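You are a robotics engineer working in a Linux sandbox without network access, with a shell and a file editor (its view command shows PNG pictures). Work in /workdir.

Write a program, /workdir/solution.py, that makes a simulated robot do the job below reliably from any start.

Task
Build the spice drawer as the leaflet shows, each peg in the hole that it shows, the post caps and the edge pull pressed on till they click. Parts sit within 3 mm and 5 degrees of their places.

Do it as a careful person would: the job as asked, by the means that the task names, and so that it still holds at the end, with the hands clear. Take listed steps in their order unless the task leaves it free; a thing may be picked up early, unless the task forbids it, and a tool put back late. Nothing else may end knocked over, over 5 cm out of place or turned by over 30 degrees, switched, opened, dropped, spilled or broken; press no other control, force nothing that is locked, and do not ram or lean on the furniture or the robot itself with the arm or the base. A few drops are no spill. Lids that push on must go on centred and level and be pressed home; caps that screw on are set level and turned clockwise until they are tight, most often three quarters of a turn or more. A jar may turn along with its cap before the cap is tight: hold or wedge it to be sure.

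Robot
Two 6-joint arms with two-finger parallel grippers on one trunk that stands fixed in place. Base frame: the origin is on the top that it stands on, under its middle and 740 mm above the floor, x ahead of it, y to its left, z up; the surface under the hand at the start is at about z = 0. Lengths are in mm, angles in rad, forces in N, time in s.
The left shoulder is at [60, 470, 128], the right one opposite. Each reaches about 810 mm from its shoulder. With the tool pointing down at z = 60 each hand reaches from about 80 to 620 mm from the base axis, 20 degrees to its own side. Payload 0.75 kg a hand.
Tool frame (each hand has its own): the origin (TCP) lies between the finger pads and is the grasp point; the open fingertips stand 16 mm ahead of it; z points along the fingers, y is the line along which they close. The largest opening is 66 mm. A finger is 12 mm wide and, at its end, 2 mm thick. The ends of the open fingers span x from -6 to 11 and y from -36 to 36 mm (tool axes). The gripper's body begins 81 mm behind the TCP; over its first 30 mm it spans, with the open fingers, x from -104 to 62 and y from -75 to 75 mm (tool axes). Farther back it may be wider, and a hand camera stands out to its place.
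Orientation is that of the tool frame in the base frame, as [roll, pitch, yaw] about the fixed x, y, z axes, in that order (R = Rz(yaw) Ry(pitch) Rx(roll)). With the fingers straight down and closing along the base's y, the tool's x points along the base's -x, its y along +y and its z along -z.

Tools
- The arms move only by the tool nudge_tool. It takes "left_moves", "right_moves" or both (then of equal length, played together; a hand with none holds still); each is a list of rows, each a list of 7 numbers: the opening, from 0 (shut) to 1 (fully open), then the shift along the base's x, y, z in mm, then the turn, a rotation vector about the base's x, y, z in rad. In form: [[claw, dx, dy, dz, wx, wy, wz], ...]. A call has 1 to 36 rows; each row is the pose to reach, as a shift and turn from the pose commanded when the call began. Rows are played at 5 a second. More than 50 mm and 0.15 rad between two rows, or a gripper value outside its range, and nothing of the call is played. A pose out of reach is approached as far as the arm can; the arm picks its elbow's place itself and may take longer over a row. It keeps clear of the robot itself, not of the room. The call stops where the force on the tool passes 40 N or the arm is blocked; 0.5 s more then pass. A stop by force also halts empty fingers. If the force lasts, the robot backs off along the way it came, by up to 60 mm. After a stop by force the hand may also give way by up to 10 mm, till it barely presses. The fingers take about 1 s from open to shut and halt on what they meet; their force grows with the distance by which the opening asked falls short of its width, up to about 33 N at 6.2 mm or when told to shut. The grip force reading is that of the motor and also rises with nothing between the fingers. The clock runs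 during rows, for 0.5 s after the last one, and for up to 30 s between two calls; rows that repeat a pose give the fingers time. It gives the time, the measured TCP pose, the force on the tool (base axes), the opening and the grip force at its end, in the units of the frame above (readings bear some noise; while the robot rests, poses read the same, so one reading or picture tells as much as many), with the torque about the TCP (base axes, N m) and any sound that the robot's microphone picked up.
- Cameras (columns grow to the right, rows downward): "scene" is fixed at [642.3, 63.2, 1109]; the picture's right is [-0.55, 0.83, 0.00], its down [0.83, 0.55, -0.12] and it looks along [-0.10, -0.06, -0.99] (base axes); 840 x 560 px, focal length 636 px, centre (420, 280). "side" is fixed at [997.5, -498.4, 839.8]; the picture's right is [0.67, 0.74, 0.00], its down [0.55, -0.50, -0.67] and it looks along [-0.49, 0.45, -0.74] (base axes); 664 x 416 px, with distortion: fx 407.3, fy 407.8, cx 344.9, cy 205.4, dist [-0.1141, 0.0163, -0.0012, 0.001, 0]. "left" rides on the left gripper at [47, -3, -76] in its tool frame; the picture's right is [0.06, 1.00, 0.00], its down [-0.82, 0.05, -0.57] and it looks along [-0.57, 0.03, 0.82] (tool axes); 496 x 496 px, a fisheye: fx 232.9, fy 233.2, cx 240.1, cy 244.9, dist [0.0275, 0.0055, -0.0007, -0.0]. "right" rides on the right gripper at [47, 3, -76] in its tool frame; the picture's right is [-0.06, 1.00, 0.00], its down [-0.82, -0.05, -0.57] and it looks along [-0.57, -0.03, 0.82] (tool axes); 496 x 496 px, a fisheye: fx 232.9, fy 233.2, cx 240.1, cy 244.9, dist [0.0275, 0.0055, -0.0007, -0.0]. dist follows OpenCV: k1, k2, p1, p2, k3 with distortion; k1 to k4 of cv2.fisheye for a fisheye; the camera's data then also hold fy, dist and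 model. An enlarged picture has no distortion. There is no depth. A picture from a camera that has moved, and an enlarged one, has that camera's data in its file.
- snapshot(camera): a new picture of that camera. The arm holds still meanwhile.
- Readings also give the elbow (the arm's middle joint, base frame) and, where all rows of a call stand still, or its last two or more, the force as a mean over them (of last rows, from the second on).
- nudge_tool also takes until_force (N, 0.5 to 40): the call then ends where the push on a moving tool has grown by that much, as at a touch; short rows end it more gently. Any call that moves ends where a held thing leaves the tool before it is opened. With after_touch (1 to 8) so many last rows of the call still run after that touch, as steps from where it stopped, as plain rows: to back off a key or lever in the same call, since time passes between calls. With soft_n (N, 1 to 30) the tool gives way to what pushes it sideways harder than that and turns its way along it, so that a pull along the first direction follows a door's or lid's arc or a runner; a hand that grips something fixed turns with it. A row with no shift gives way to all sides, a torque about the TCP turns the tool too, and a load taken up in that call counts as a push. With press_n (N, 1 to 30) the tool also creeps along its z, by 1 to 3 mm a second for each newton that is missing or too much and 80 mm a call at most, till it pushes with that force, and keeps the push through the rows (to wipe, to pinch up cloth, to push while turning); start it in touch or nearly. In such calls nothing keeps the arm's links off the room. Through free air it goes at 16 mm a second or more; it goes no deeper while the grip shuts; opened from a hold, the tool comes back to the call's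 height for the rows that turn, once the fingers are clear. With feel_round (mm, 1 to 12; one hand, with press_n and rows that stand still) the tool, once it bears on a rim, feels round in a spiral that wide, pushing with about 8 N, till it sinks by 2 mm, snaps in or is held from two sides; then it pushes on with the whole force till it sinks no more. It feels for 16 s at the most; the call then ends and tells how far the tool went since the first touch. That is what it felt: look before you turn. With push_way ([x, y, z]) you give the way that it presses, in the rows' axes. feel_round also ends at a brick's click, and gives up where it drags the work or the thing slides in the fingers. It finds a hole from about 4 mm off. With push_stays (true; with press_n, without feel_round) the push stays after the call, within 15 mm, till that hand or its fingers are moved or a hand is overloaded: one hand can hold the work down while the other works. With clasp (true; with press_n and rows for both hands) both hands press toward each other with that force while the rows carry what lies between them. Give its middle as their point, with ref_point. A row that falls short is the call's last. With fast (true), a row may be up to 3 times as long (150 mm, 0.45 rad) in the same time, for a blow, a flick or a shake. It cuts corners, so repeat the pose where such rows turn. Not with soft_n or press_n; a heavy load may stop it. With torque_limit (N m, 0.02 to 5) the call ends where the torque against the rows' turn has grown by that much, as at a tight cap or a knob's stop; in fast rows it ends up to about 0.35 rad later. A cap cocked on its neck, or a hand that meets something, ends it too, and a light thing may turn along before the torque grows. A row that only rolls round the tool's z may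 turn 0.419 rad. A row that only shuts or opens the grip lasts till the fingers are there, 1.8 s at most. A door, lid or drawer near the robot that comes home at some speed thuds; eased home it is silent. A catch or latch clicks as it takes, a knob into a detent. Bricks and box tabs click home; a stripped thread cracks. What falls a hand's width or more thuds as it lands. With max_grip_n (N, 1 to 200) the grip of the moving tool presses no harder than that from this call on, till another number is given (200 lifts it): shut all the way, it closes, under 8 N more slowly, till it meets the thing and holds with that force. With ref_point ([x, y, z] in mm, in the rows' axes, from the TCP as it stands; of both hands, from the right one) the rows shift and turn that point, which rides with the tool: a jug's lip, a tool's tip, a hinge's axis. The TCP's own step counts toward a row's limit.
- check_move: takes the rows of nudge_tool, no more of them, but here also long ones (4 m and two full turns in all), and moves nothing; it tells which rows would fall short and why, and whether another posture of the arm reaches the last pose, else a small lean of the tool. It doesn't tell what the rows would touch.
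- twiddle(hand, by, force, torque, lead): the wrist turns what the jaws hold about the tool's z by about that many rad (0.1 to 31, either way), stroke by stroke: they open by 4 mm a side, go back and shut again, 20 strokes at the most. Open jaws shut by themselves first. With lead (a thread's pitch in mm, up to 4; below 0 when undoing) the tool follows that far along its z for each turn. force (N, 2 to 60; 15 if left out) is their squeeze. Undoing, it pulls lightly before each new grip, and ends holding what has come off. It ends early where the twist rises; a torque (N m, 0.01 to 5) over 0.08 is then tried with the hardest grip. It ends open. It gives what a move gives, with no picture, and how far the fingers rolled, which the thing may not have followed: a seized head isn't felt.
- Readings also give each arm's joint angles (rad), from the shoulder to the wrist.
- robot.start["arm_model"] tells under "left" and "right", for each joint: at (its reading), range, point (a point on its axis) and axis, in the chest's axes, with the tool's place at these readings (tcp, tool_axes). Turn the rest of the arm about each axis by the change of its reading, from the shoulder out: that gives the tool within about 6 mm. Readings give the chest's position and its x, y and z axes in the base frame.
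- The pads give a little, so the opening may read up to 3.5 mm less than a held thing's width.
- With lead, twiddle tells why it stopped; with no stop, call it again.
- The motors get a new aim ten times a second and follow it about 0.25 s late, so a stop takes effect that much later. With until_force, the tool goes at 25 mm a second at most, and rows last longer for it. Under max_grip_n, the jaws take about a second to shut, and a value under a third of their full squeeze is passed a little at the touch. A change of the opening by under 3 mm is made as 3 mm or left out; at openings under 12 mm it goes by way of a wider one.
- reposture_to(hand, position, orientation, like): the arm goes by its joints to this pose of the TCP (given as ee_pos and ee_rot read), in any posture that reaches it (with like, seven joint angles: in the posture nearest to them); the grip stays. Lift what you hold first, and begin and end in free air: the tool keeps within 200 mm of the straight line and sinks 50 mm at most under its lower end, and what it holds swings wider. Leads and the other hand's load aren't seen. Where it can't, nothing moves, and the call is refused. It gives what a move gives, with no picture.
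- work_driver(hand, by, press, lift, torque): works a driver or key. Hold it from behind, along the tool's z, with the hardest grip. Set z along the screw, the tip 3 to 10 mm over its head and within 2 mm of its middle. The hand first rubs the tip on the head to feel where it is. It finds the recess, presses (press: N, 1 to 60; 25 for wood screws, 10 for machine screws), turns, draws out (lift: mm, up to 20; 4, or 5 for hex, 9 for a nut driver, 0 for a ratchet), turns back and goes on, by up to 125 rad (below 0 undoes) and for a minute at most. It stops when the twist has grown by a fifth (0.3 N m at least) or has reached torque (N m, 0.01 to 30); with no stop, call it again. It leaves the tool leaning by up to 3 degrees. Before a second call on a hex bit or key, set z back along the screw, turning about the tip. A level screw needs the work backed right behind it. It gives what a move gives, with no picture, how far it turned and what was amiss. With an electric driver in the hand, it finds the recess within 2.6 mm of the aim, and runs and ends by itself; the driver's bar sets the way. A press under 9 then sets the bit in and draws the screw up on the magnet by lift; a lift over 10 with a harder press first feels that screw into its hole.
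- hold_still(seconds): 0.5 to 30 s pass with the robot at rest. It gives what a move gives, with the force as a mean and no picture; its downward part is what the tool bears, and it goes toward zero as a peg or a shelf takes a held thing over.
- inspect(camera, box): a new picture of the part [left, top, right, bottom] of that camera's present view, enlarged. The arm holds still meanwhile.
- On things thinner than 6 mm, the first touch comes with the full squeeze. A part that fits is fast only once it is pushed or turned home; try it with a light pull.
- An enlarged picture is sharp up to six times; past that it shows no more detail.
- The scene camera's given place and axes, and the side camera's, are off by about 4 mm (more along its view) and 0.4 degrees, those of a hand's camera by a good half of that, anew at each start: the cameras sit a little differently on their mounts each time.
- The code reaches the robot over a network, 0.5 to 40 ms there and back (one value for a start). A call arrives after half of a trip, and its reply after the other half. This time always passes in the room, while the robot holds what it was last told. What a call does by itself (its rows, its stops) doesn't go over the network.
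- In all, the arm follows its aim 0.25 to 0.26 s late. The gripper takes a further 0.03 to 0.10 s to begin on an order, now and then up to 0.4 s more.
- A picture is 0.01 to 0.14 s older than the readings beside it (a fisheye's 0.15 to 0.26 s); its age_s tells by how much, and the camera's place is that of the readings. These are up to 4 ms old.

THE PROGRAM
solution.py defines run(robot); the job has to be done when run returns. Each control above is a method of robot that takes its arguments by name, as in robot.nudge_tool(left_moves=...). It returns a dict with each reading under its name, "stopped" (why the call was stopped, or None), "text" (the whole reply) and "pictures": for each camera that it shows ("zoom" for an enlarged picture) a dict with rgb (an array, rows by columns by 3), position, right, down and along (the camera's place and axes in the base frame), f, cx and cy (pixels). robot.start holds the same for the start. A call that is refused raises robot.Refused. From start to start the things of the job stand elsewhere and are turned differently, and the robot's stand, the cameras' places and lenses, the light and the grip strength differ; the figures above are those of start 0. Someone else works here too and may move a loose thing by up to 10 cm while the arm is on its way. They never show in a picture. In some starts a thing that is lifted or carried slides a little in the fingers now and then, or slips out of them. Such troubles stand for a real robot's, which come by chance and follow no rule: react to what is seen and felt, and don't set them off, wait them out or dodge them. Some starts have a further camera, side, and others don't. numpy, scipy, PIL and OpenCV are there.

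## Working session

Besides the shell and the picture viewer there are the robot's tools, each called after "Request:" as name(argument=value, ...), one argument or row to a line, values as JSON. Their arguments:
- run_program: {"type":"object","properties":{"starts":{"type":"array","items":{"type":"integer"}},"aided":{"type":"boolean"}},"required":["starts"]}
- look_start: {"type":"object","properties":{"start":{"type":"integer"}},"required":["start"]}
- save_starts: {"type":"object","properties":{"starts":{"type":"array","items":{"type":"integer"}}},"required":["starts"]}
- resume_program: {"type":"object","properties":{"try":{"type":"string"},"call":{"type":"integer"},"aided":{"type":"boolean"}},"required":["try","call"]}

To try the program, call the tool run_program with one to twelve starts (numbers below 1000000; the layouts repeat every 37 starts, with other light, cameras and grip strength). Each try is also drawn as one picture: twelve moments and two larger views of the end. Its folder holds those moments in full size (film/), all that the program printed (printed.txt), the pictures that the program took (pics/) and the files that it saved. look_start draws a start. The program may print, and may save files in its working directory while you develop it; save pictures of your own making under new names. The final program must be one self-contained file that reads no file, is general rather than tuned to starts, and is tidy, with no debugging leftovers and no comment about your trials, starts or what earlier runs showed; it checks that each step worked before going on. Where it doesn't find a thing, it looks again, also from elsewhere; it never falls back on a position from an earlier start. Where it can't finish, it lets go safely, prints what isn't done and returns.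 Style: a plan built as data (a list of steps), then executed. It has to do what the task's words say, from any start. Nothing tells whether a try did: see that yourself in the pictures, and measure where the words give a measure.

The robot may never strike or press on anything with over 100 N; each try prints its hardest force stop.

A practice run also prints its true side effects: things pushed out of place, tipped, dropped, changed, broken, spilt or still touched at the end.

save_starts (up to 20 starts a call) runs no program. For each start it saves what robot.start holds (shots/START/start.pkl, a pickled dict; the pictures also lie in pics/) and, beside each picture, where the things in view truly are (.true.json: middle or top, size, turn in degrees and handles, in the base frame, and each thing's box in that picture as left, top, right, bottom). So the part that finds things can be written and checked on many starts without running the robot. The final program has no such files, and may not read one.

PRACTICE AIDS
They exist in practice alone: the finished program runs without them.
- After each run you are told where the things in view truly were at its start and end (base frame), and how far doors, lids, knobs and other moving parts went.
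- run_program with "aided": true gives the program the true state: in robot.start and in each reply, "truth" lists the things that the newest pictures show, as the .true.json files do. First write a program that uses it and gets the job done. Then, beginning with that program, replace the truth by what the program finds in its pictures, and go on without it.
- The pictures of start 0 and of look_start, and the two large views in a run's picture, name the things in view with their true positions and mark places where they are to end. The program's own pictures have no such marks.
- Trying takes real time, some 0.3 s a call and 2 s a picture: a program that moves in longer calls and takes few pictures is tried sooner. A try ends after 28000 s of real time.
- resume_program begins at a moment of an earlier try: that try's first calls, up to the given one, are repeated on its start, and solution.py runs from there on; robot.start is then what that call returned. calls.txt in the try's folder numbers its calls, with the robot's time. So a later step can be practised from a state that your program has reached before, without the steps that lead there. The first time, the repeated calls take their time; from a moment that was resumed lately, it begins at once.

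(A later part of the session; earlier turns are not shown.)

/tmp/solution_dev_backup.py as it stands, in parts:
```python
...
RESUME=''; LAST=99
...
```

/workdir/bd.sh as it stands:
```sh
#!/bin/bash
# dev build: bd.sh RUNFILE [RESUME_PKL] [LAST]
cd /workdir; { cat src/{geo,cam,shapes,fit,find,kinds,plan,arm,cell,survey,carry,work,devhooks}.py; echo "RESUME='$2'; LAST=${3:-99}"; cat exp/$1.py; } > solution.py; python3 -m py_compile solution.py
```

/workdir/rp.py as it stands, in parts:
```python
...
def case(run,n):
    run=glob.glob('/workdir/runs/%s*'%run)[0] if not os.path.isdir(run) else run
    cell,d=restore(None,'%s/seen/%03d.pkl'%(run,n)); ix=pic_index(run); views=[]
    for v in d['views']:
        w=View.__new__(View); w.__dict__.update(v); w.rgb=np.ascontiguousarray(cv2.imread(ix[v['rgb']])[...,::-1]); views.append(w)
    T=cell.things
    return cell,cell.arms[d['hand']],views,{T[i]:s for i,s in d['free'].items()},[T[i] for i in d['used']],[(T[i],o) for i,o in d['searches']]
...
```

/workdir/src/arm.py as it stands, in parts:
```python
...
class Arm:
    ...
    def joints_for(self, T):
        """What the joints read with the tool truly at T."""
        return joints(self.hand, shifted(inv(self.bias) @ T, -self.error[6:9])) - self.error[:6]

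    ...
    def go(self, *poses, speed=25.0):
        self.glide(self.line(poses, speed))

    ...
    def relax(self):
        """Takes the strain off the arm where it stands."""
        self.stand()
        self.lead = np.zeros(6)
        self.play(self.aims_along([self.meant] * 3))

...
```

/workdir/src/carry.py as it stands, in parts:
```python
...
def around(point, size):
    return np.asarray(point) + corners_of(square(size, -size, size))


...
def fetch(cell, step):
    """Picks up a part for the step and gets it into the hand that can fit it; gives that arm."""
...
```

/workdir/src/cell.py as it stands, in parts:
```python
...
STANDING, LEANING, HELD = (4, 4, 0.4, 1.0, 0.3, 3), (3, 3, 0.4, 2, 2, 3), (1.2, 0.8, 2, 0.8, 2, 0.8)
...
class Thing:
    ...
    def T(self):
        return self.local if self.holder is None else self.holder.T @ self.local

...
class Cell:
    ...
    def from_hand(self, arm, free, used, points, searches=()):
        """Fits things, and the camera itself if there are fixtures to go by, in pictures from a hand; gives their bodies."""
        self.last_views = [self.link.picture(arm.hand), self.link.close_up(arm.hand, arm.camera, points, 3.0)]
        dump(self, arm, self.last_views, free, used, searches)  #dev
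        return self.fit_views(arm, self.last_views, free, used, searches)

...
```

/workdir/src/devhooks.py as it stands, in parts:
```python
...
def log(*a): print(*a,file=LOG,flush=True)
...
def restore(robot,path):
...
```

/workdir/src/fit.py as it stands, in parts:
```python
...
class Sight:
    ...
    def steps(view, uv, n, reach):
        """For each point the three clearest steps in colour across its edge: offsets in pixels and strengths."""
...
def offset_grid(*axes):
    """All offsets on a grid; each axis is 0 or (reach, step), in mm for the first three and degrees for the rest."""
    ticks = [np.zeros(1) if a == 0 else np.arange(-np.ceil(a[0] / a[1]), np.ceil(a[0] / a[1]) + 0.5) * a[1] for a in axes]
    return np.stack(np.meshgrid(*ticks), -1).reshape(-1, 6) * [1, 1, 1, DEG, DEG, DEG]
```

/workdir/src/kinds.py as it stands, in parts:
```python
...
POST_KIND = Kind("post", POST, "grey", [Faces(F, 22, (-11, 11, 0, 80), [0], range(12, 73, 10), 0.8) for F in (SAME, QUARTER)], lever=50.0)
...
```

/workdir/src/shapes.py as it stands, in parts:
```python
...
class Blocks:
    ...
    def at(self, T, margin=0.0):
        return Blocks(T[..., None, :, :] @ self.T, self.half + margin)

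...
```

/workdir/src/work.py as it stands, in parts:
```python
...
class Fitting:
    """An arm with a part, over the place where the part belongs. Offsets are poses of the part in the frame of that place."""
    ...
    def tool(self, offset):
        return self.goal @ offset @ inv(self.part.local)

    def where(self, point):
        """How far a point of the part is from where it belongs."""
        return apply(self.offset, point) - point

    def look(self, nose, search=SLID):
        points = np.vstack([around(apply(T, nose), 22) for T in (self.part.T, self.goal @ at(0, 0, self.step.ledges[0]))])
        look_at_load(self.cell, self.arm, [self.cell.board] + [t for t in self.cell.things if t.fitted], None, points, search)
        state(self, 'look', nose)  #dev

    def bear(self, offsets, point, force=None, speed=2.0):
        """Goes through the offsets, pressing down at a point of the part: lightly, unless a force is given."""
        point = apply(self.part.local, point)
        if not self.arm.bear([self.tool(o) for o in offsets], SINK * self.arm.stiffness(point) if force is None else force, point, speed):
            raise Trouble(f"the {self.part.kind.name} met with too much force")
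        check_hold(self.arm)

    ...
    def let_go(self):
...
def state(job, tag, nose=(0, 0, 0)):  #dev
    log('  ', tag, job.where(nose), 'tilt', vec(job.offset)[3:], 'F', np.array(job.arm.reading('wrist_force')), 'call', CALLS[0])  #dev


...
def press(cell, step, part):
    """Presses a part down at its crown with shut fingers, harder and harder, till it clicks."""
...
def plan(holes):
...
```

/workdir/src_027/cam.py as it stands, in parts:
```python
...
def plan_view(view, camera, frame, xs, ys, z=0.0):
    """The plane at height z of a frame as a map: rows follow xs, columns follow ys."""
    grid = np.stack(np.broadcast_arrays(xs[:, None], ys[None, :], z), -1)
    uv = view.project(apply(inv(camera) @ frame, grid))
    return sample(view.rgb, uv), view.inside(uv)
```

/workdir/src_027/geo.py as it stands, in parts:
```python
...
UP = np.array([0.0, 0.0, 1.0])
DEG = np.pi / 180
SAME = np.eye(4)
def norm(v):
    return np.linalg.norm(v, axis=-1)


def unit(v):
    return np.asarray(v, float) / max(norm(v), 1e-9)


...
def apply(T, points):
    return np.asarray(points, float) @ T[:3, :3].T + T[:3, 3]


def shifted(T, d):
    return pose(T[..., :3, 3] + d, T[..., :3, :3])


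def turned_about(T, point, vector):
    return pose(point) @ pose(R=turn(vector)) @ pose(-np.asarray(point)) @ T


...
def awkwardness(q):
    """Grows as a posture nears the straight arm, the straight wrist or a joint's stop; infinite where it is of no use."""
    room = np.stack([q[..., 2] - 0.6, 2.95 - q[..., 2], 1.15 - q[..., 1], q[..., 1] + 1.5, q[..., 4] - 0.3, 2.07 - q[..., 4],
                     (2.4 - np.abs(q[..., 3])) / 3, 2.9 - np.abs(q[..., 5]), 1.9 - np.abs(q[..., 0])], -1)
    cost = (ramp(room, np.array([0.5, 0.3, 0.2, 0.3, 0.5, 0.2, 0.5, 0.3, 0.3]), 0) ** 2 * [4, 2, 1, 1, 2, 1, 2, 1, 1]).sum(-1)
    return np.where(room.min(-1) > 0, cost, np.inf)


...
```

View /workdir/v/a.jpg

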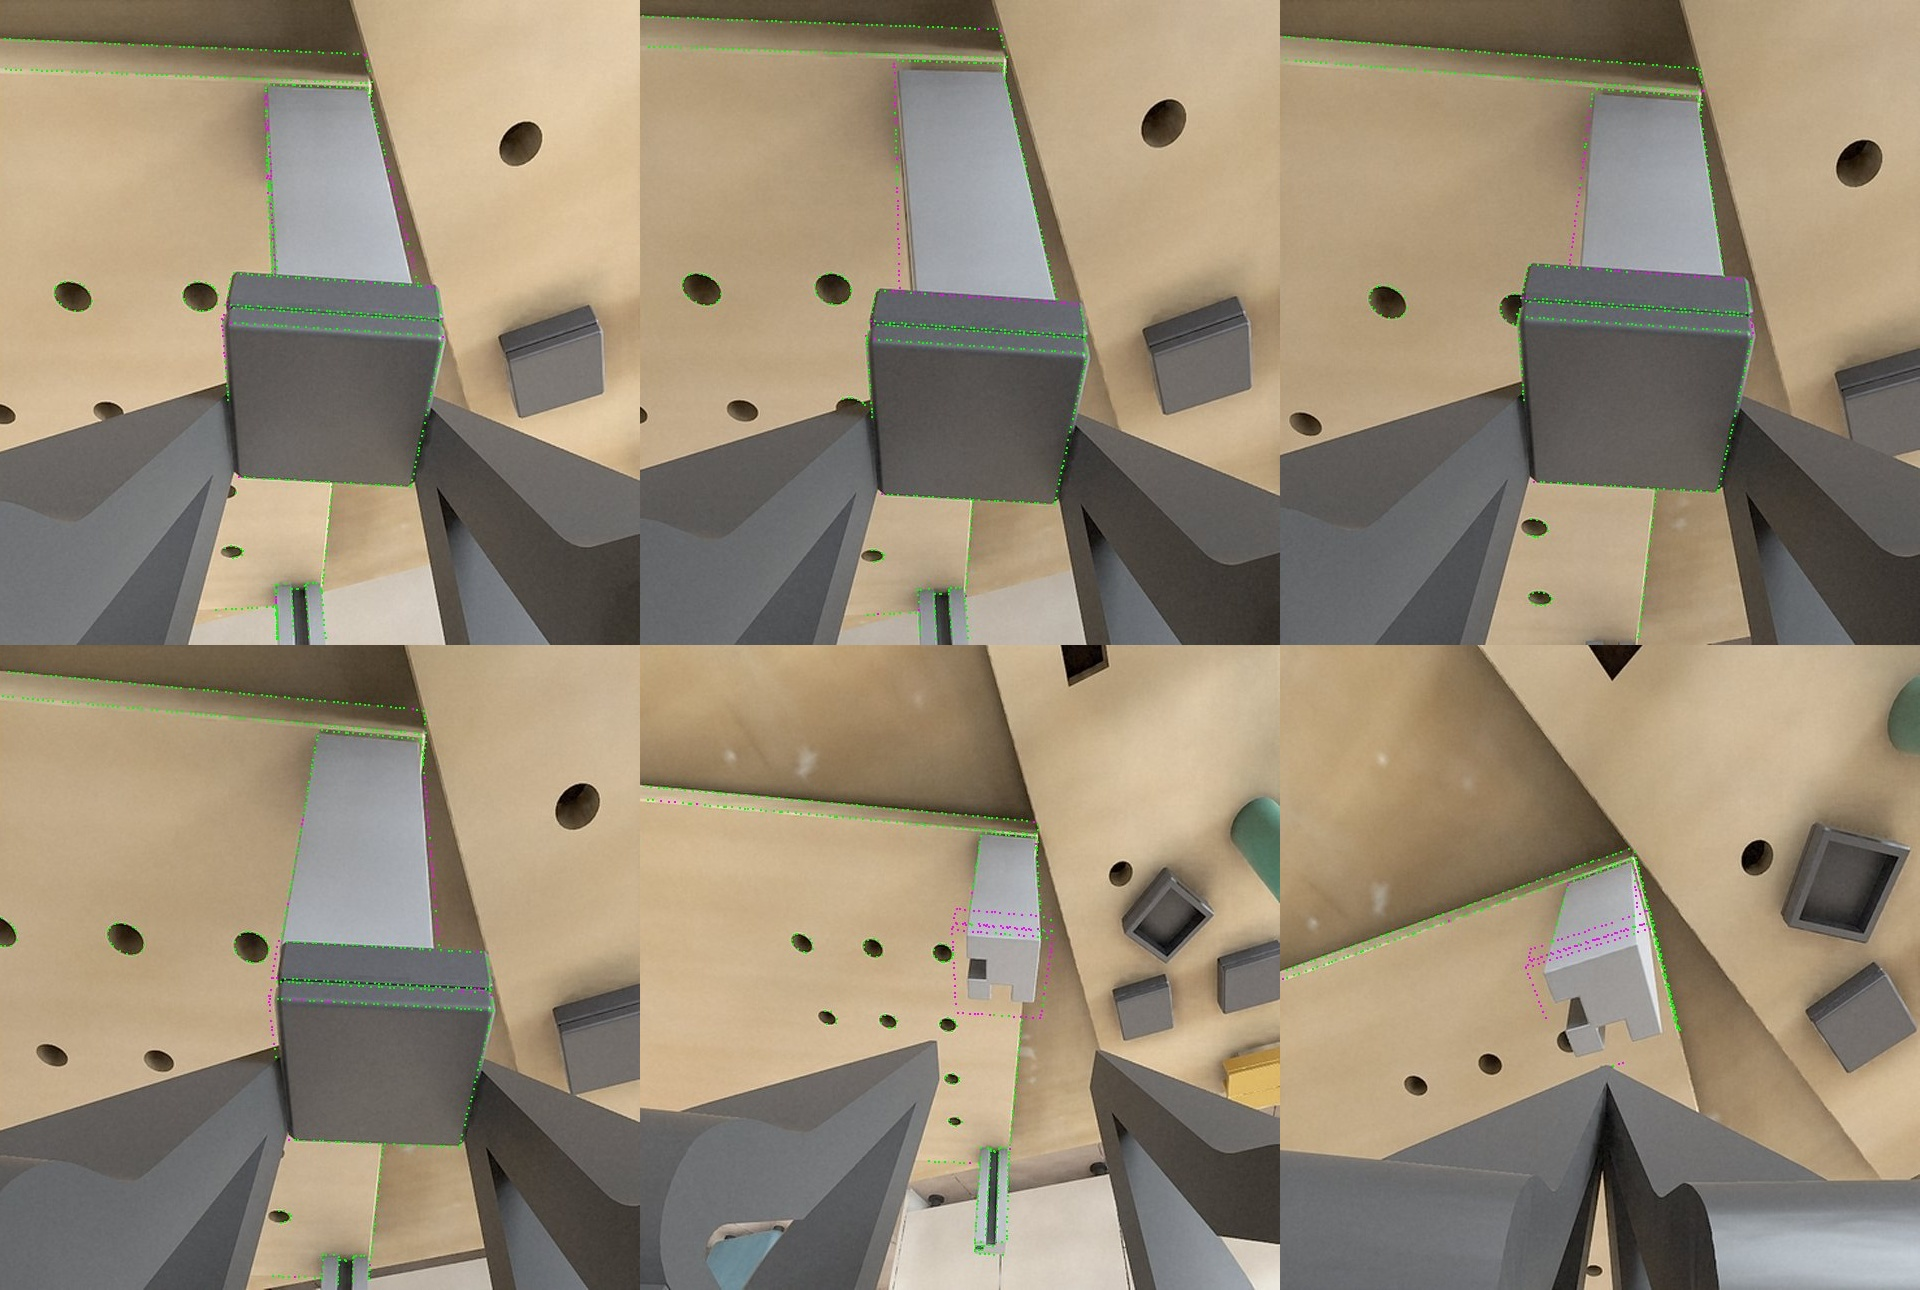

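```bash
cd /workdir && ls runs/031_start41/pics | tail -16; cat rp.py; cat src/cam.py; cat dims.py | head -60
```

```text
272_left.json
272_left.png
273_zoom.json
273_zoom.png
277_left.json
277_left.png
278_zoom.json
278_zoom.png
281_left.json
281_left.png
282_zoom.json
282_zoom.png
294_left.json
294_left.png
295_zoom.json
295_zoom.png
"""offline replay of from_hand dumps"""
import os,sys,glob,hashlib,pickle,json
os.environ['DEVLOG']='/tmp/devlog.txt'; os.environ['DEVPIC']='/tmp/seen'
for _f in 'geo cam shapes fit find kinds plan arm cell survey carry work devhooks'.split():
    exec(compile(open(f'/workdir/src/{_f}.py').read(),f'/workdir/src/{_f}.py','exec'))
np.set_printoptions(precision=1, suppress=True, linewidth=200)
def pic_index(run):
    f=run+'/index.pkl'
    if not os.path.exists(f):
        pickle.dump({hashlib.md5(np.ascontiguousarray(cv2.imread(p)[...,::-1]).tobytes()).hexdigest():p for p in glob.glob(run+'/pics/*.png')},open(f,'wb'))
    return pickle.load(open(f,'rb'))
def case(run,n):
    run=glob.glob('/workdir/runs/%s*'%run)[0] if not os.path.isdir(run) else run
    cell,d=restore(None,'%s/seen/%03d.pkl'%(run,n)); ix=pic_index(run); views=[]
    for v in d['views']:
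        w=View.__new__(View); w.__dict__.update(v); w.rgb=np.ascontiguousarray(cv2.imread(ix[v['rgb']])[...,::-1]); views.append(w)
    T=cell.things
    return cell,cell.arms[d['hand']],views,{T[i]:s for i,s in d['free'].items()},[T[i] for i in d['used']],[(T[i],o) for i,o in d['searches']]
def cases(run): return sorted(int(os.path.basename(p)[:3]) for p in glob.glob('/workdir/runs/%s*/seen/*.pkl'%run))
def residuals(sight,body,view,reach=4):
    """edge points (body frame), outward-signed misses in mm, ok mask"""
    P,D=sight.outline(body,view,3); X,uv,n=sight.normals(body,view,P,D); pl,st=sight.steps(view,uv,n,reach)
    G=np.stack([((view.project(X+0.05*e)-uv)*n).sum(1)/0.05 for e in np.eye(3)],1)@sight.in_camera(body)[:3,:3]
    return P,D,G,pl,st


# ---------------------------------------------------------------- pictures

class View:
    """One picture with its lens; T is the pose given for its camera (x right, y down, z ahead)."""

    def __init__(self, picture):
        self.rgb = np.ascontiguousarray(picture["rgb"][..., :3])
        self.f, self.cx, self.cy = picture["f"], picture["cx"], picture["cy"]
        self.fy = picture.get("fy", self.f)
        self.fisheye = picture.get("model") == "fisheye"
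        self.dist = np.asarray(picture["dist"], float) if "dist" in picture else None
        self.T = squared_up(pose(picture["position"], np.array([picture[k] for k in ("right", "down", "along")], float).T))
        self.height, self.width = self.rgb.shape[:2]
        self.cache = {}

    def project(self, X):
        """Pixel indices of points given in the camera's frame."""
        X = np.asarray(X, float)
        if self.fisheye:
            r = np.maximum(np.hypot(X[..., 0], X[..., 1]), 1e-9)
            a = np.arctan2(r, X[..., 2])
            k = self.dist
            s = a * (1 + a ** 2 * (k[0] + a ** 2 * (k[1] + a ** 2 * (k[2] + a ** 2 * k[3])))) / r
            x, y = X[..., 0] * s, X[..., 1] * s
        else:
            z = np.maximum(X[..., 2], 1e-3)
            x, y = X[..., 0] / z, X[..., 1] / z
            if self.dist is not None:
                k1, k2, p1, p2, k3 = self.dist
                r2 = np.minimum(x * x + y * y, 2.0)
                s = 1 + r2 * (k1 + r2 * (k2 + r2 * k3))
                x, y = x * s + 2 * p1 * x * y + p2 * (r2 + 2 * x * x), y * s + p1 * (r2 + 2 * y * y) + 2 * p2 * x * y
        return np.stack([self.f * x + self.cx - 0.5, self.fy * y + self.cy - 0.5], -1)

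    def rays(self, uv):
        """Directions, in the camera's frame, of pixel indices."""
        uv = np.asarray(uv, float)
        x, y = (uv[..., 0] + 0.5 - self.cx) / self.f, (uv[..., 1] + 0.5 - self.cy) / self.fy
        if not self.fisheye:
            return np.stack([x, y, np.ones_like(x)], -1)
        r = np.maximum(np.hypot(x, y), 1e-9)
        a, k = r.copy(), self.dist
        for _ in range(6):
            a = r / (1 + a ** 2 * (k[0] + a ** 2 * (k[1] + a ** 2 * (k[2] + a ** 2 * k[3]))))
        return np.stack([x / r * np.sin(a), y / r * np.sin(a), np.cos(a)], -1)

    def inside(self, uv, margin=0):
        ok = ((uv[..., 0] >= margin) & (uv[..., 0] <= self.width - 1 - margin)
              & (uv[..., 1] >= margin) & (uv[..., 1] <= self.height - 1 - margin))
        if self.fisheye:
            ok &= np.hypot(uv[..., 0] - self.cx, uv[..., 1] - self.cy) < 1.04 * self.f - margin
        return ok

    def smooth(self, sigma):
        """The picture blurred, on a scale on which steps in dark and in light parts weigh alike."""
        if sigma not in self.cache:
            self.cache[sigma] = cv2.GaussianBlur(np.log(self.rgb.astype(np.float32) + 25), (0, 0), sigma)
        return self.cache[sigma]

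    @property
    def tint(self):
        """Red and blue against green, and lightness, all as logarithms."""
        if "tint" not in self.cache:
            light = np.log(cv2.GaussianBlur(self.rgb, (0, 0), 0.8).astype(np.float32) + 4)
            self.cache["tint"] = np.stack([light[..., 0] - light[..., 1], light[..., 2] - light[..., 1], light[..., 1]], -1)
        return self.cache["tint"]

    def on_level(self, camera, uv, z):
        """The point at height z that a pixel shows."""
        ray = camera[:3, :3] @ self.rays(uv)
        return camera[:3, 3] + ray * (z - camera[2, 3]) / min(ray[2], -1e-6)

    def box_round(self, camera, points, most=6.0):
        """The box to enlarge so as to see the points."""
        uv = self.project(apply(inv(camera), points))
        size = np.array([self.width, self.height], float)
        half = size / 2 * np.clip(1.15 * (np.ptp(uv, axis=0) / size).max(), 1 / most, 1)
        middle = np.clip((uv.min(0) + uv.max(0)) / 2, half, size - half)
        return np.r_[middle - half, middle + half]


def sample(image, uv):
    """Values of an image at pixel indices of any shape."""
    flat = np.asarray(uv, np.float32).reshape(-1, 2)
    count = len(flat)
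    flat = np.vstack([flat, np.zeros((-count % 512 or (512 if count == 0 else 0), 2), np.float32)]).reshape(-1, 512, 2)
    out = cv2.remap(image, flat, None, cv2.INTER_LINEAR, borderMode=cv2.BORDER_REPLICATE)
    return out.reshape((-1,) + image.shape[2:])[:count].reshape(np.shape(uv)[:-1] + image.shape[2:])


def plan_view(view, camera, frame, xs, ys, z=0.0):
    """The plane at height z of a frame as a map: rows follow xs, columns follow ys."""
    grid = np.stack(np.broadcast_arrays(xs[:, None], ys[None, :], z), -1)
    uv = view.project(apply(inv(camera) @ frame, grid))
    return sample(view.rgb, uv), view.inside(uv)
"""regress face shifts of a shape over many dumped views"""
from rp import *
from dev import sheet
from scipy.spatial import cKDTree
ALL=[(r,n) for r in os.environ.get('RUNS','024 025 027_start1 027_start2').split() for n in cases(r) if not(r=='027_start2' and n>65)]
def prepared(run,n):
    f='/tmp/prep_%s_%d.pkl'%(run,n)
    cell,arm,views,free,used,searches=case(run,n)
    for t in cell.things:
        if t.kind is CAP_KIND and not t.fitted and t.holder is None: pass
    camera=Body(None,arm.camera,(2.5,2.5,2.5,1,1,1) if used else None)
    sight,bodies=cell.sight(views,camera,free,used,arm)
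    if os.path.exists(f):
        Ts=pickle.load(open(f,'rb'))
        for b,T in zip([camera]+sight.bodies,Ts): b.T=T
    else:
        starts=[b.T.copy() for b in [camera]+sight.bodies if b.sigma is not None]
        if used:
            sc=[b for b in bodies.values() if b.used and not b.riding]
            sight.only(camera,sc,sight.search(camera,offset_grid((3,3),(3,3),0,(2.5,.5),(2.5,.5),(1,1)),views[0],sc,keep=2))
        for t in free:
            b=bodies[t]; sight.only(b,[b],sight.search(b,SLID if b.riding else NEARBY,views[0],[b],slack=1 if b.riding else 2,keep=3))
        sight.refine((5,3,2),starts)
        pickle.dump([b.T for b in [camera]+sight.bodies],open(f,'wb'))
    return cell,arm,sight,bodies,free,used
def regress(kind,items,sym=(0,1),reach=3,least=30):
    """items: (sight, body, prior sigma, prior pose)"""
    sh=kind.shape; tree=cKDTree(sh.points); keys={}; Hs=[]; rows=[]
    for sight,b,sig,start in items:
        R=[]
        for view in sight.views:
            P,D,G,pl,st=residuals(sight,b,view,reach) if len(sight.outline(b,view,3)[0]) else (np.zeros((0,3)),)*5
            if not len(P): continue
            like=np.clip((st-FAINT)/(CLEAR-FAINT),0,1)/(1+(pl/2)**2)**2; k=like.argmax(1); r=pl[np.arange(len(P)),k]; w=like.max(1)
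            w=w/(0.5**2+(0.12*norm(G))**2)/10
            dist,ix=tree.query(P)
            for p,d,g,ri,wi,di,i in zip(P,D,G,r,w,dist,ix):
                c={}
                if sh.rods and abs(d[2])>.99 and not len(sh.boxes): rad=norm(p[:2]); c['R%.1f'%rad]=g@np.r_[p[:2]/rad,0]
                elif not len(sh.boxes): rad=norm(p[:2]); c['R%.1f'%rad]=g@np.r_[p[:2]/rad,0]; c['z%.1f'%p[2]]=g[2]
                else:
                    q=sh.points[i]
                    for f in sh.faces[i]:
                        ax=np.abs(f).argmax()
                        if abs(f[ax])<.999: continue
                        s=np.sign(q[ax]) if ax in sym else 1
                        c['xyz'[ax]+'%.1f'%(q[ax]*s)]=g[ax]*s
                R.append((np.r_[g,np.cross(p,g)],c,ri,wi))
                for key in c: keys[key]=keys.get(key,0)+1
        rows.append(R)
    names=sorted(k for k in keys if keys[k]>=least); m=len(names); H=np.eye(m)/1.0**2; gg=np.zeros(m)
    for R,(sight,b,sig,start) in zip(rows,items):
        if len(R)<20: continue
        A=np.array([x[0] for x in R]); B=np.array([[x[1].get(k,0) for k in names] for x in R]); r=np.array([x[2] for x in R]); w=np.array([x[3] for x in R])
        pr=1/np.r_[sig[:3],np.array(sig[3:])*DEG]**2
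        Haa=(A.T*w)@A+np.diag(pr); ga=(A.T*w)@r-pr*as_vector(inv(start)@b.T); Hab=(A.T*w)@B
        K=np.linalg.solve(Haa,Hab); H+=(B.T*w)@B-Hab.T@K; gg+=(B.T*w)@r-K.T@ga
    x=np.linalg.solve(H,gg); sd=np.sqrt(np.diag(np.linalg.inv(H)))
    print(kind.name,len(items),' '.join('%s:%+.2f(%.2f)'%t for t in zip(names,x,sd)))
    return dict(zip(names,x))
```

```bash
cd /workdir && ./py - <<'EOF'
from rp import *
ims=[]
for n in (17,18,19):
    cell,arm,views,free,used,s=case('031',n)
    cam=arm.camera
    # plan view at the height of upturned cap's rim
    xs=np.arange(470,570,0.15); ys=np.arange(150,250,0.15)
    best=views[1]
    im,ok=plan_view(best,cam,SAME,xs,ys,19+12.1)
    im0,ok0=plan_view(views[0],cam,SAME,xs,ys,19+12.1)
    im=np.where(ok[...,None],im,im0)
    ims.append((255*(im[...,::-1]/255.)**.6).astype(np.uint8))
cv2.imwrite('v/a.png',np.hstack(ims))
EOF
```

```text
(no output)
```

View /workdir/v/a.png

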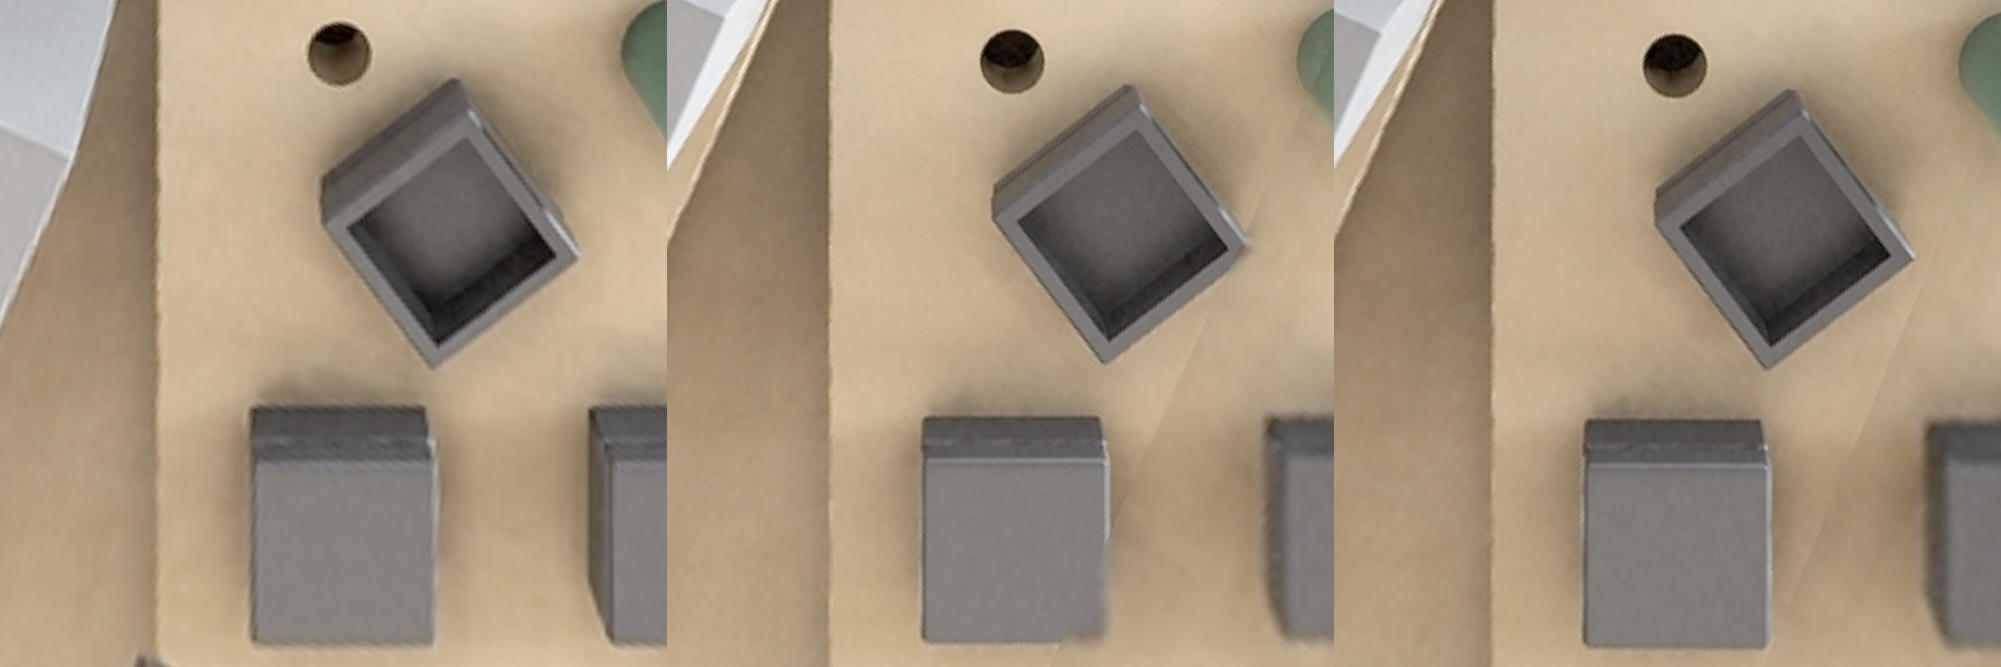

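```bash
cd /workdir && cat > exp/c1.py <<'EOF'

def cap_on(job):
    arm, ledge = job.arm, job.step.ledges[0]
    nose = np.array([0, 0, -ledge])
    arm.go(job.tool(at(0, 0, ledge + 14)), speed=8)
    job.look(nose)
    def tilted(d, aside, height, degrees):
        return shifted(turned_about(SAME, nose, np.cross(UP, d) * degrees * DEG), d * aside + UP * height)
    ds=[unit((x,y,0)) for x in (-1,1) for y in (-1,1)]
    ds.sort(key=lambda d: awkwardness(arm.joints_for(job.tool(tilted(d,0,ledge,9)))))
    for d in ds:
        log('corner',d)
        arm.go(job.tool(tilted(d,5,ledge+7,10)), speed=3); state(job,'near',nose)
        job.bear([tilted(d,5,ledge,10)],nose,1.2); state(job,'down',nose)
        for aside in (-5,-10,-15,-20):
            job.bear([tilted(d,aside,ledge,10)],nose,1.2); state(job,'pull',nose)
        job.look(nose)
        job.bear([tilted(d,-20,ledge,0)],nose,1.5); state(job,'level',nose)
        job.look(nose)
        job.bear([tilted(d,-15,ledge-3,-4)],nose,1.5); state(job,'over',nose)
        job.bear([tilted(d,0,ledge-3,0)],nose,2); state(job,'back',nose)
        job.look(nose)
        if job.where(nose)[2]<ledge-2.5: break
    for force in (4,8,12,16,20,24):
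        ok=arm.bear([job.tool(at(*job.where(nose)[:2]))],force,apply(job.part.local,nose))
        state(job,'force %d %s'%(force,ok),nose)
        if 'click' in arm.said or not ok: break
    job.look(nose)

def run(robot):
    try:
        cell,extra=restore(robot,RESUME); steps=plan(extra['holes']); step=steps[15]
        arm=fetch(cell,step); job=Fitting(cell,arm,step)
        cap_on(job); job.let_go()
        cell.from_hand(arm,{job.part:(2,2,3,2,2,3)},[cell.board]+[t for t in cell.things if t.fitted],around(apply(arm.T,(0,0,45)),40))
        press(cell,step,job.part)
    except Exception: log(traceback.format_exc())
EOF
./bd.sh c1 /workdir/runs/030_start41/cp_04.pkl
```

```text
(no output)
```

Request:
resume_program(
  try="030_start41",
  call=169,
)

```text
start 41: the program ran to its end; ended at 397 s after 60 calls; force stops 0; side effects: none; picture: runs/032_start41/film.png
truly, at the start (base frame, mm): drawer bottom middle [530.0, -11.0, 11.0], turned 82.0 degrees; corner post middle [410.0, 194.0, 52.0], turned 90.0 degrees; corner post middle [410.0, 248.0, 52.0], turned 90.0 degrees; corner post middle [410.0, 302.0, 52.0], turned 90.0 degrees; corner post middle [410.0, 356.0, 52.0], turned 90.0 degrees; jar peg middle [671.0, 181.0, 34.0], turned -162.0 degrees; jar peg middle [480.0, 248.0, 41.0], turned 90.0 degrees; jar peg middle [480.0, 302.0, 41.0], turned 90.0 degrees; jar peg middle [549.0, 436.0, 34.0], turned -15.0 degrees; short divider middle [625.0, -410.0, 36.0], turned 90.0 degrees; short divider middle [625.0, -260.0, 36.0], turned 90.0 degrees; long divider middle [572.0, -335.0, 36.0], turned 90.0 degrees; plain side panel middle [525.0, -335.0, 44.0], turned 90.0 degrees; ribbed side panel middle [477.0, -335.0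, 44.0], turned 90.0 degrees; back panel middle [427.0, -335.0, 44.0], turned 90.0 degrees; oak front panel middle [289.0, -324.0, 41.0], turned 161.0 degrees
truly, at the end (base frame, mm): drawer bottom middle [504.0, -12.0, 11.0], turned 66.0 degrees; corner post middle [458.0, 149.0, 55.0], turned -114.0 degrees; corner post middle [410.0, 248.0, 52.0], turned 90.0 degrees; corner post middle [550.0, -173.0, 55.0], turned 66.0 degrees; corner post middle [656.0, 60.0, 55.0], turned 156.0 degrees; jar peg middle [671.0, 181.0, 34.0], turned -162.0 degrees; jar peg middle [480.0, 248.0, 41.0], turned 90.0 degrees; jar peg middle [480.0, 302.0, 41.0], turned 90.0 degrees; jar peg middle [549.0, 436.0, 34.0], turned -15.0 degrees; short divider middle [625.0, -410.0, 36.0], turned 90.0 degrees; short divider middle [625.0, -260.0, 36.0], turned 90.0 degrees; long divider middle [572.0, -335.0, 36.0], turned 90.0 degrees; plain side panel middle [525.0, -335.0, 44.0], turned 90.0 degrees; ribbed side panel middle [477.0, -335.0, 44.0], turned 90.0 degrees; back panel middle [427.0, -335.0, 44.0], turned 90.0 degrees; oak front panel middle [289.0, -324.0, 41.0], turned 161.0 degrees
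```

```bash
cd /workdir && cat runs/032_start41/log.txt
```

```text
 route 3.8 [553.7 310.3  27.1] [('l', array([ 4.4,  0. , 11.8]), 'h0 p0.26 r0')]
  #1 hand left drawer 0.93/47 cap 0.86/259 [-0.4 -0.   0.1 -0.  -0.  -0. ] cam [ 0.3  0.5  0.5 -0.1 -0.2 -0.1]
  #2 hand left drawer 0.91/16 cap 0.82/261 [ 0.1  0.   0.1 -0.1 -0.  -0.2] cam [ 0.2  1.1 -0.1  0.1 -0.2  0.1]
  closed l 27.6 off [ 0.3  0.2 -0.2 -0.   0.1  0.2] F 32.9
   miss l [-1.2 -0.   3.4] [-1. -9.  5. -0. -2. -1.]
  #3 hand left drawer 0.86/444 cap 0.67/377 [ 1.  -0.4  0.7 -0.   0.7 -0.2] cam [ 0.1  0.6  0.9  0.1  0.  -0. ]
   look [ 1.5 -0.9 20.6] tilt [ 0.1  1.  -0.2] F [0.1 0.7 1.4] call 184
corner [-0.7 -0.7  0. ]
   near [-2.8 -3.1 15.2] tilt [ 6.9 -6.8 -0.1] F [ 3.4 -2.8 -0.5] call 185
   down [-4.7 -2.9  7.5] tilt [ 7.1 -7.2  0.1] F [ 1.1 -1.2  0. ] call 186
   pull [1.  0.2 8. ] tilt [ 6.9 -7.2 -0.3] F [-4.5  1.7  1.9] call 187
   pull [4.9 2.7 8.6] tilt [ 6.8 -7.1 -0.3] F [-5.4  1.8  3.2] call 188
   pull [8.3 3.8 8.9] tilt [ 6.8 -7.3 -0.6] F [-6.1  1.5  4.2] call 189
   pull [10.6  4.3  9.5] tilt [ 6.8 -7.3 -0.9] F [-6.9  3.4  4. ] call 190
  #4 hand left drawer 0.87/382 cap 0.75/299 [ 0.3  0.  -0.2 -0.1  0.  -0. ] cam [-2.5  0.9  0.   0.2  0.5  0.5]
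   look [11.2  2.9  9.6] tilt [ 7.4 -7.  -0.8] F [-6.9  3.4  4. ] call 192
   level [10.9  5.9  4.3] tilt [-0.2  0.7 -0.5] F [-5.8  1.8 -0.7] call 193
  #5 hand left drawer 0.86/444 cap 0.83/299 [-0.2  0.  -0.1 -0.  -1.6 -0.1] post 0.23/219 cam [-0.1  0.1 -0.4 -0.  -0.1 -0. ]
   look [10.8  5.8  4.5] tilt [-0.2 -0.9 -0.6] F [-5.8  1.8 -0.7] call 195
   over [8.6 5.5 3. ] tilt [-2.9  3.2 -0.6] F [-4.5  1.3  0.8] call 196
   back [-0.7  1.4  2.1] tilt [0.1 0.6 0. ] F [ 3.2 -3.   0. ] call 197
  #6 hand left drawer 0.85/429 cap 0.77/375 [-0.4 -0.1  0.4 -0.   0.7 -0.1] cam [-1.7  0.4  0.2  0.   0.4  0.3]
   look [-0.9  0.5  2.8] tilt [0.5 1.4 0. ] F [ 3.2 -3.   0. ] call 199
   force 4 True [-1.1  0.4  2. ] tilt [ 0.1 -0.2 -0.2] F [ 3.  -2.9  3.6] call 200
   force 8 True [-2.   0.1  1.9] tilt [-0.1 -0.2 -0.1] F [ 4.  -4.1  6.3] call 201
   force 12 True [-4.4  0.1  2. ] tilt [-0.2 -0.1 -0. ] F [ 3.3 -5.1 10.3] call 202
   force 16 True [-5.3 -0.2  1.8] tilt [ 0.1 -0.2 -0.1] F [ 4.3 -3.5 12. ] call 203
   force 20 True [-6.7 -0.4  1.9] tilt [ 0.1 -0.3 -0.2] F [ 4.2 -4.1 16.3] call 204
   force 24 True [-8.1 -0.6  2.2] tilt [-0.  -0.3  0. ] F [ 7.6 -6.3 19. ] call 205
  #7 hand left drawer 0.89/413 cap 0.78/362 [-0.2 -0.   0.3 -0.1  0.4 -0.1] cam [ 3.5  0.5 -0.1  0.1 -0.8 -0.6]
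   look [-8.4  1.2  2.8] tilt [-1.   0.1 -0.3] F [ 7.6 -6.3 19. ] call 207
  #8 hand left drawer 0.86/467 cap 0.76/210 [ 0.4  0.   2.  -0.2 -0.7 -0.2] cam [ 1.2 -0.2  0.4  0.  -0.2 -0. ]
 press left 0.032685258936961475 0.020000000000000004
  #9 hand left drawer 0.81/296 cap 0.86/348 [-0.5  0.4  1.9 -0.7  0.7  0.1] cam [ 0.5  0.1  0.1 -0.1  0.  -0. ]
   press 5 True [0.4 0.7 3.3] [ 0.9 -0.1 12.6] False
   press 10 True [-1.4  0.9  1.7] [-1.3  0.7 13.9] False
   press 15 True [-1.3  0.8  1.8] [ 0.1  1.4 19.6] False
   press 20 True [-1.3  0.9  1.8] [ 0.2  0.9 25.6] False
   press 25 True [-1.2  0.7  1.8] [ 0.7 -0.9 31.9] False
   press 30 True [-1.3  1.   1.8] [-2.3  0.4 32.6] False
   press 35 True [-1.8  1.1  1.7] [ 0.6  1.2 37.2] False
  #10 hand left drawer 0.84/306 cap 0.86/297 [-0.2  0.4  2.5 -1.   0.6  0. ] cam [ 0.   0.8  0.4  0.3 -0.   0.2]
```

```bash
cd /workdir && grep -rhi "thud\|click\|sound\|microph" runs/*/log.txt runs/*/printed.txt runs/*/calls.txt | cut -c1-300 | sort | uniq -c | sort -rn | head -20; tail -12 runs/032_start41/calls.txt | cut -c1-300; ls runs/032_start41
```

```text
      1 {'stopped': None, 'time': 501.3, 'left_ee_pos': [417.9, 144.4, 58.2], 'left_ee_rot': [3.131, -0.033, 2.84], 'left_wrist_force': [0.5, -0.5, -0.2], 'left_mean force': [1.4, -1.93, -0.26], 'left_torque': [-0.05, -0.02, 0.03], 'left_width': 21.0, 'left_grasp_force': 30.4, 'left_joint angles': [0.737, 0
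      1    ! 314 nudge_tool ["right joints allow a turn about the tool's z of: [0.873, -5.061]", 'heard: thud']
      1    ! 289 nudge_tool ["left joints allow a turn about the tool's z of: [3.491, -2.618]", 'heard: thud, thud, thud, thud']
218 381.1 s nudge_tool
219 382.4 s nudge_tool
220 383.7 s nudge_tool
221 385.0 s nudge_tool
222 386.3 s nudge_tool
223 387.6 s nudge_tool
224 389.0 s nudge_tool
225 390.1 s nudge_tool
226 391.8 s nudge_tool
227 391.8 s snapshot
228 391.9 s inspect
229 396.8 s nudge_tool
calls.txt
film
film.png
log.txt
pics
printed.txt
seen
solution.py
```

```bash
cd /workdir && ./py - <<'EOF'
import cv2,numpy as np
ims=[cv2.imread('runs/032_start41/seen/%03d.jpg'%i) for i in (4,5,7,8,9,10)]
ims=[i[:,-640:] for i in ims]
h=min(i.shape[0] for i in ims)
cv2.imwrite('v/a.jpg',np.vstack([np.hstack([i[:h] for i in ims[:3]]),np.hstack([i[:h] for i in ims[3:]])]))
EOF
```

```text
(no output)
```

View /workdir/v/a.jpg

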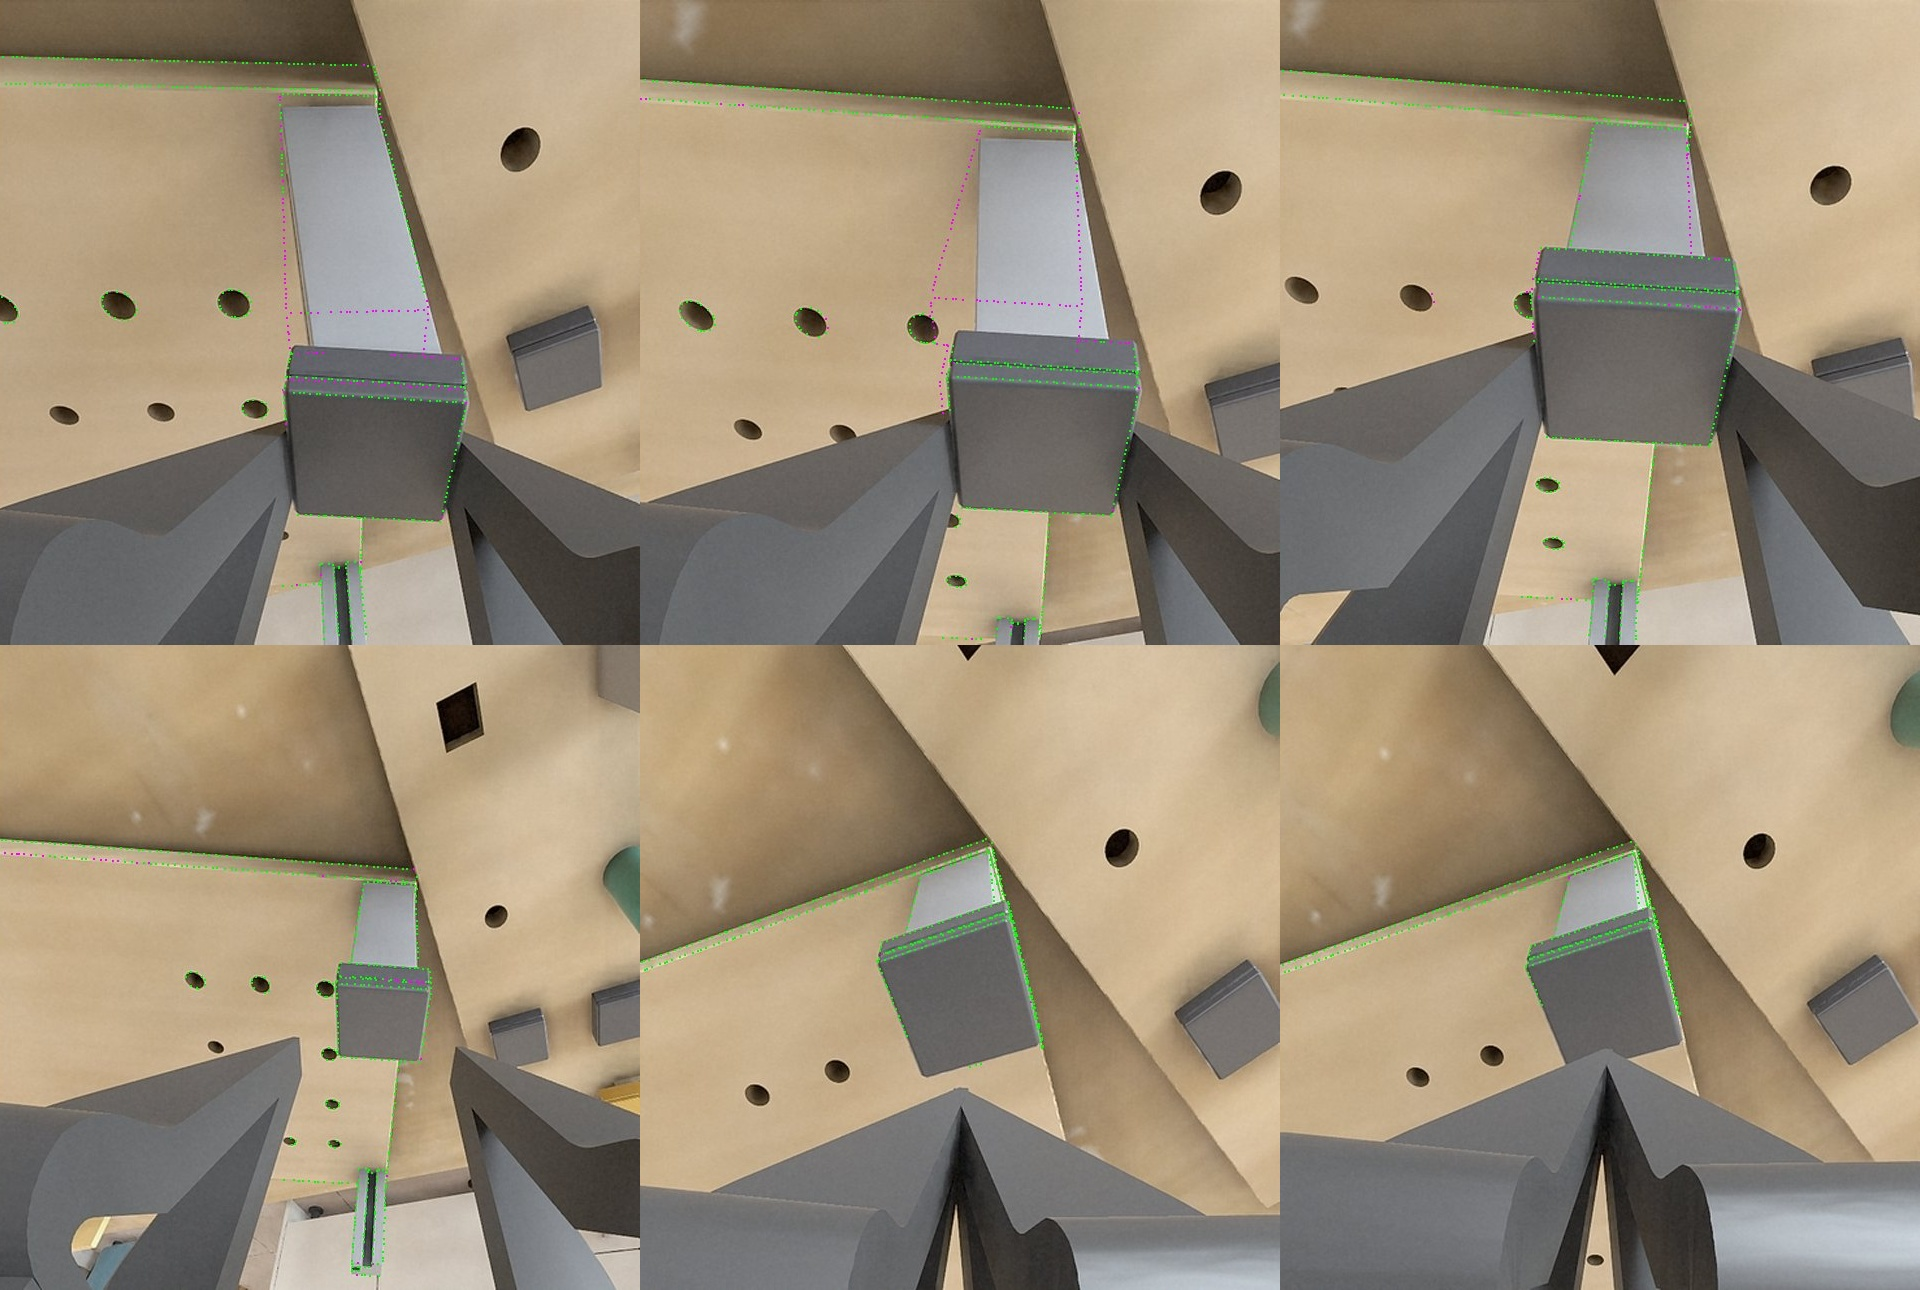

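```bash
cd /workdir && cat > exp/c1.py <<'EOF'

def cap_on(job):
    arm, ledge = job.arm, job.step.ledges[0]; cell=job.cell
    nose = np.array([0, 0, -ledge])
    arm.go(job.tool(at(0, 0, ledge + 14)), speed=8)
    job.look(nose)
    def tilted(d, aside, height, degrees):
        return shifted(turned_about(SAME, nose, np.cross(UP, d) * degrees * DEG), d * aside + UP * height)
    ds=[unit((x,y,0)) for x in (-1,1) for y in (-1,1)]
    ds.sort(key=lambda d: awkwardness(arm.joints_for(job.tool(tilted(d,0,ledge,9)))))
    for d in ds:
        log('corner',d)
        arm.go(job.tool(tilted(d,5,ledge+7,10)), speed=3); state(job,'near',nose)
        job.bear([tilted(d,5,ledge,10)],nose,1.2); state(job,'down',nose)
        job.bear([tilted(d,-20,ledge,10)],nose,1.2); state(job,'pull',nose)
        job.bear([tilted(d,-20,ledge,0)],nose,1.5); state(job,'level',nose)
        job.bear([tilted(d,0,ledge-3,0)],nose,2); state(job,'back',nose)
        if job.where(nose)[2]<ledge-2.5: break
    post=min([t for t in cell.things if t.kind is POST_KIND],key=lambda t:norm(t.T[:3,3]-job.part.T[:3,3]))
    def lift():
        arm.relax()
        arm.go(job.tool(at(0,0,7.5)),speed=2); state(job,'lifted',nose)
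        b=cell.from_hand(arm,{job.part:HELD,post:(2,2,5,2,2,2)},[cell.board],np.vstack([post.corners,job.part.corners]),[(post,offset_grid(0,0,(7,1),0,0,0))])
        job.bear([at(0,0,2)],nose,2); state(job,'lowered',nose)
    lift()
    for top in (10,20,30,36):
        aside=np.zeros(2)
        for force in list(range(5,top,5))+[top,top]:
            ok=arm.bear([job.tool(at(*aside,2))],force,apply(job.part.local,nose))
            aside-=0.8*job.where(nose)[:2]
            state(job,'force %d %s'%(force,ok),nose)
            if not ok: break
        log(arm.said[-900:])
        job.look(nose)
        lift()

def run(robot):
    try:
        cell,extra=restore(robot,RESUME); steps=plan(extra['holes']); step=steps[15]
        arm=fetch(cell,step); job=Fitting(cell,arm,step)
        cap_on(job); job.let_go()
    except Exception: log(traceback.format_exc())
EOF
./bd.sh c1 /workdir/runs/030_start41/cp_04.pkl
```

```text
(no output)
```

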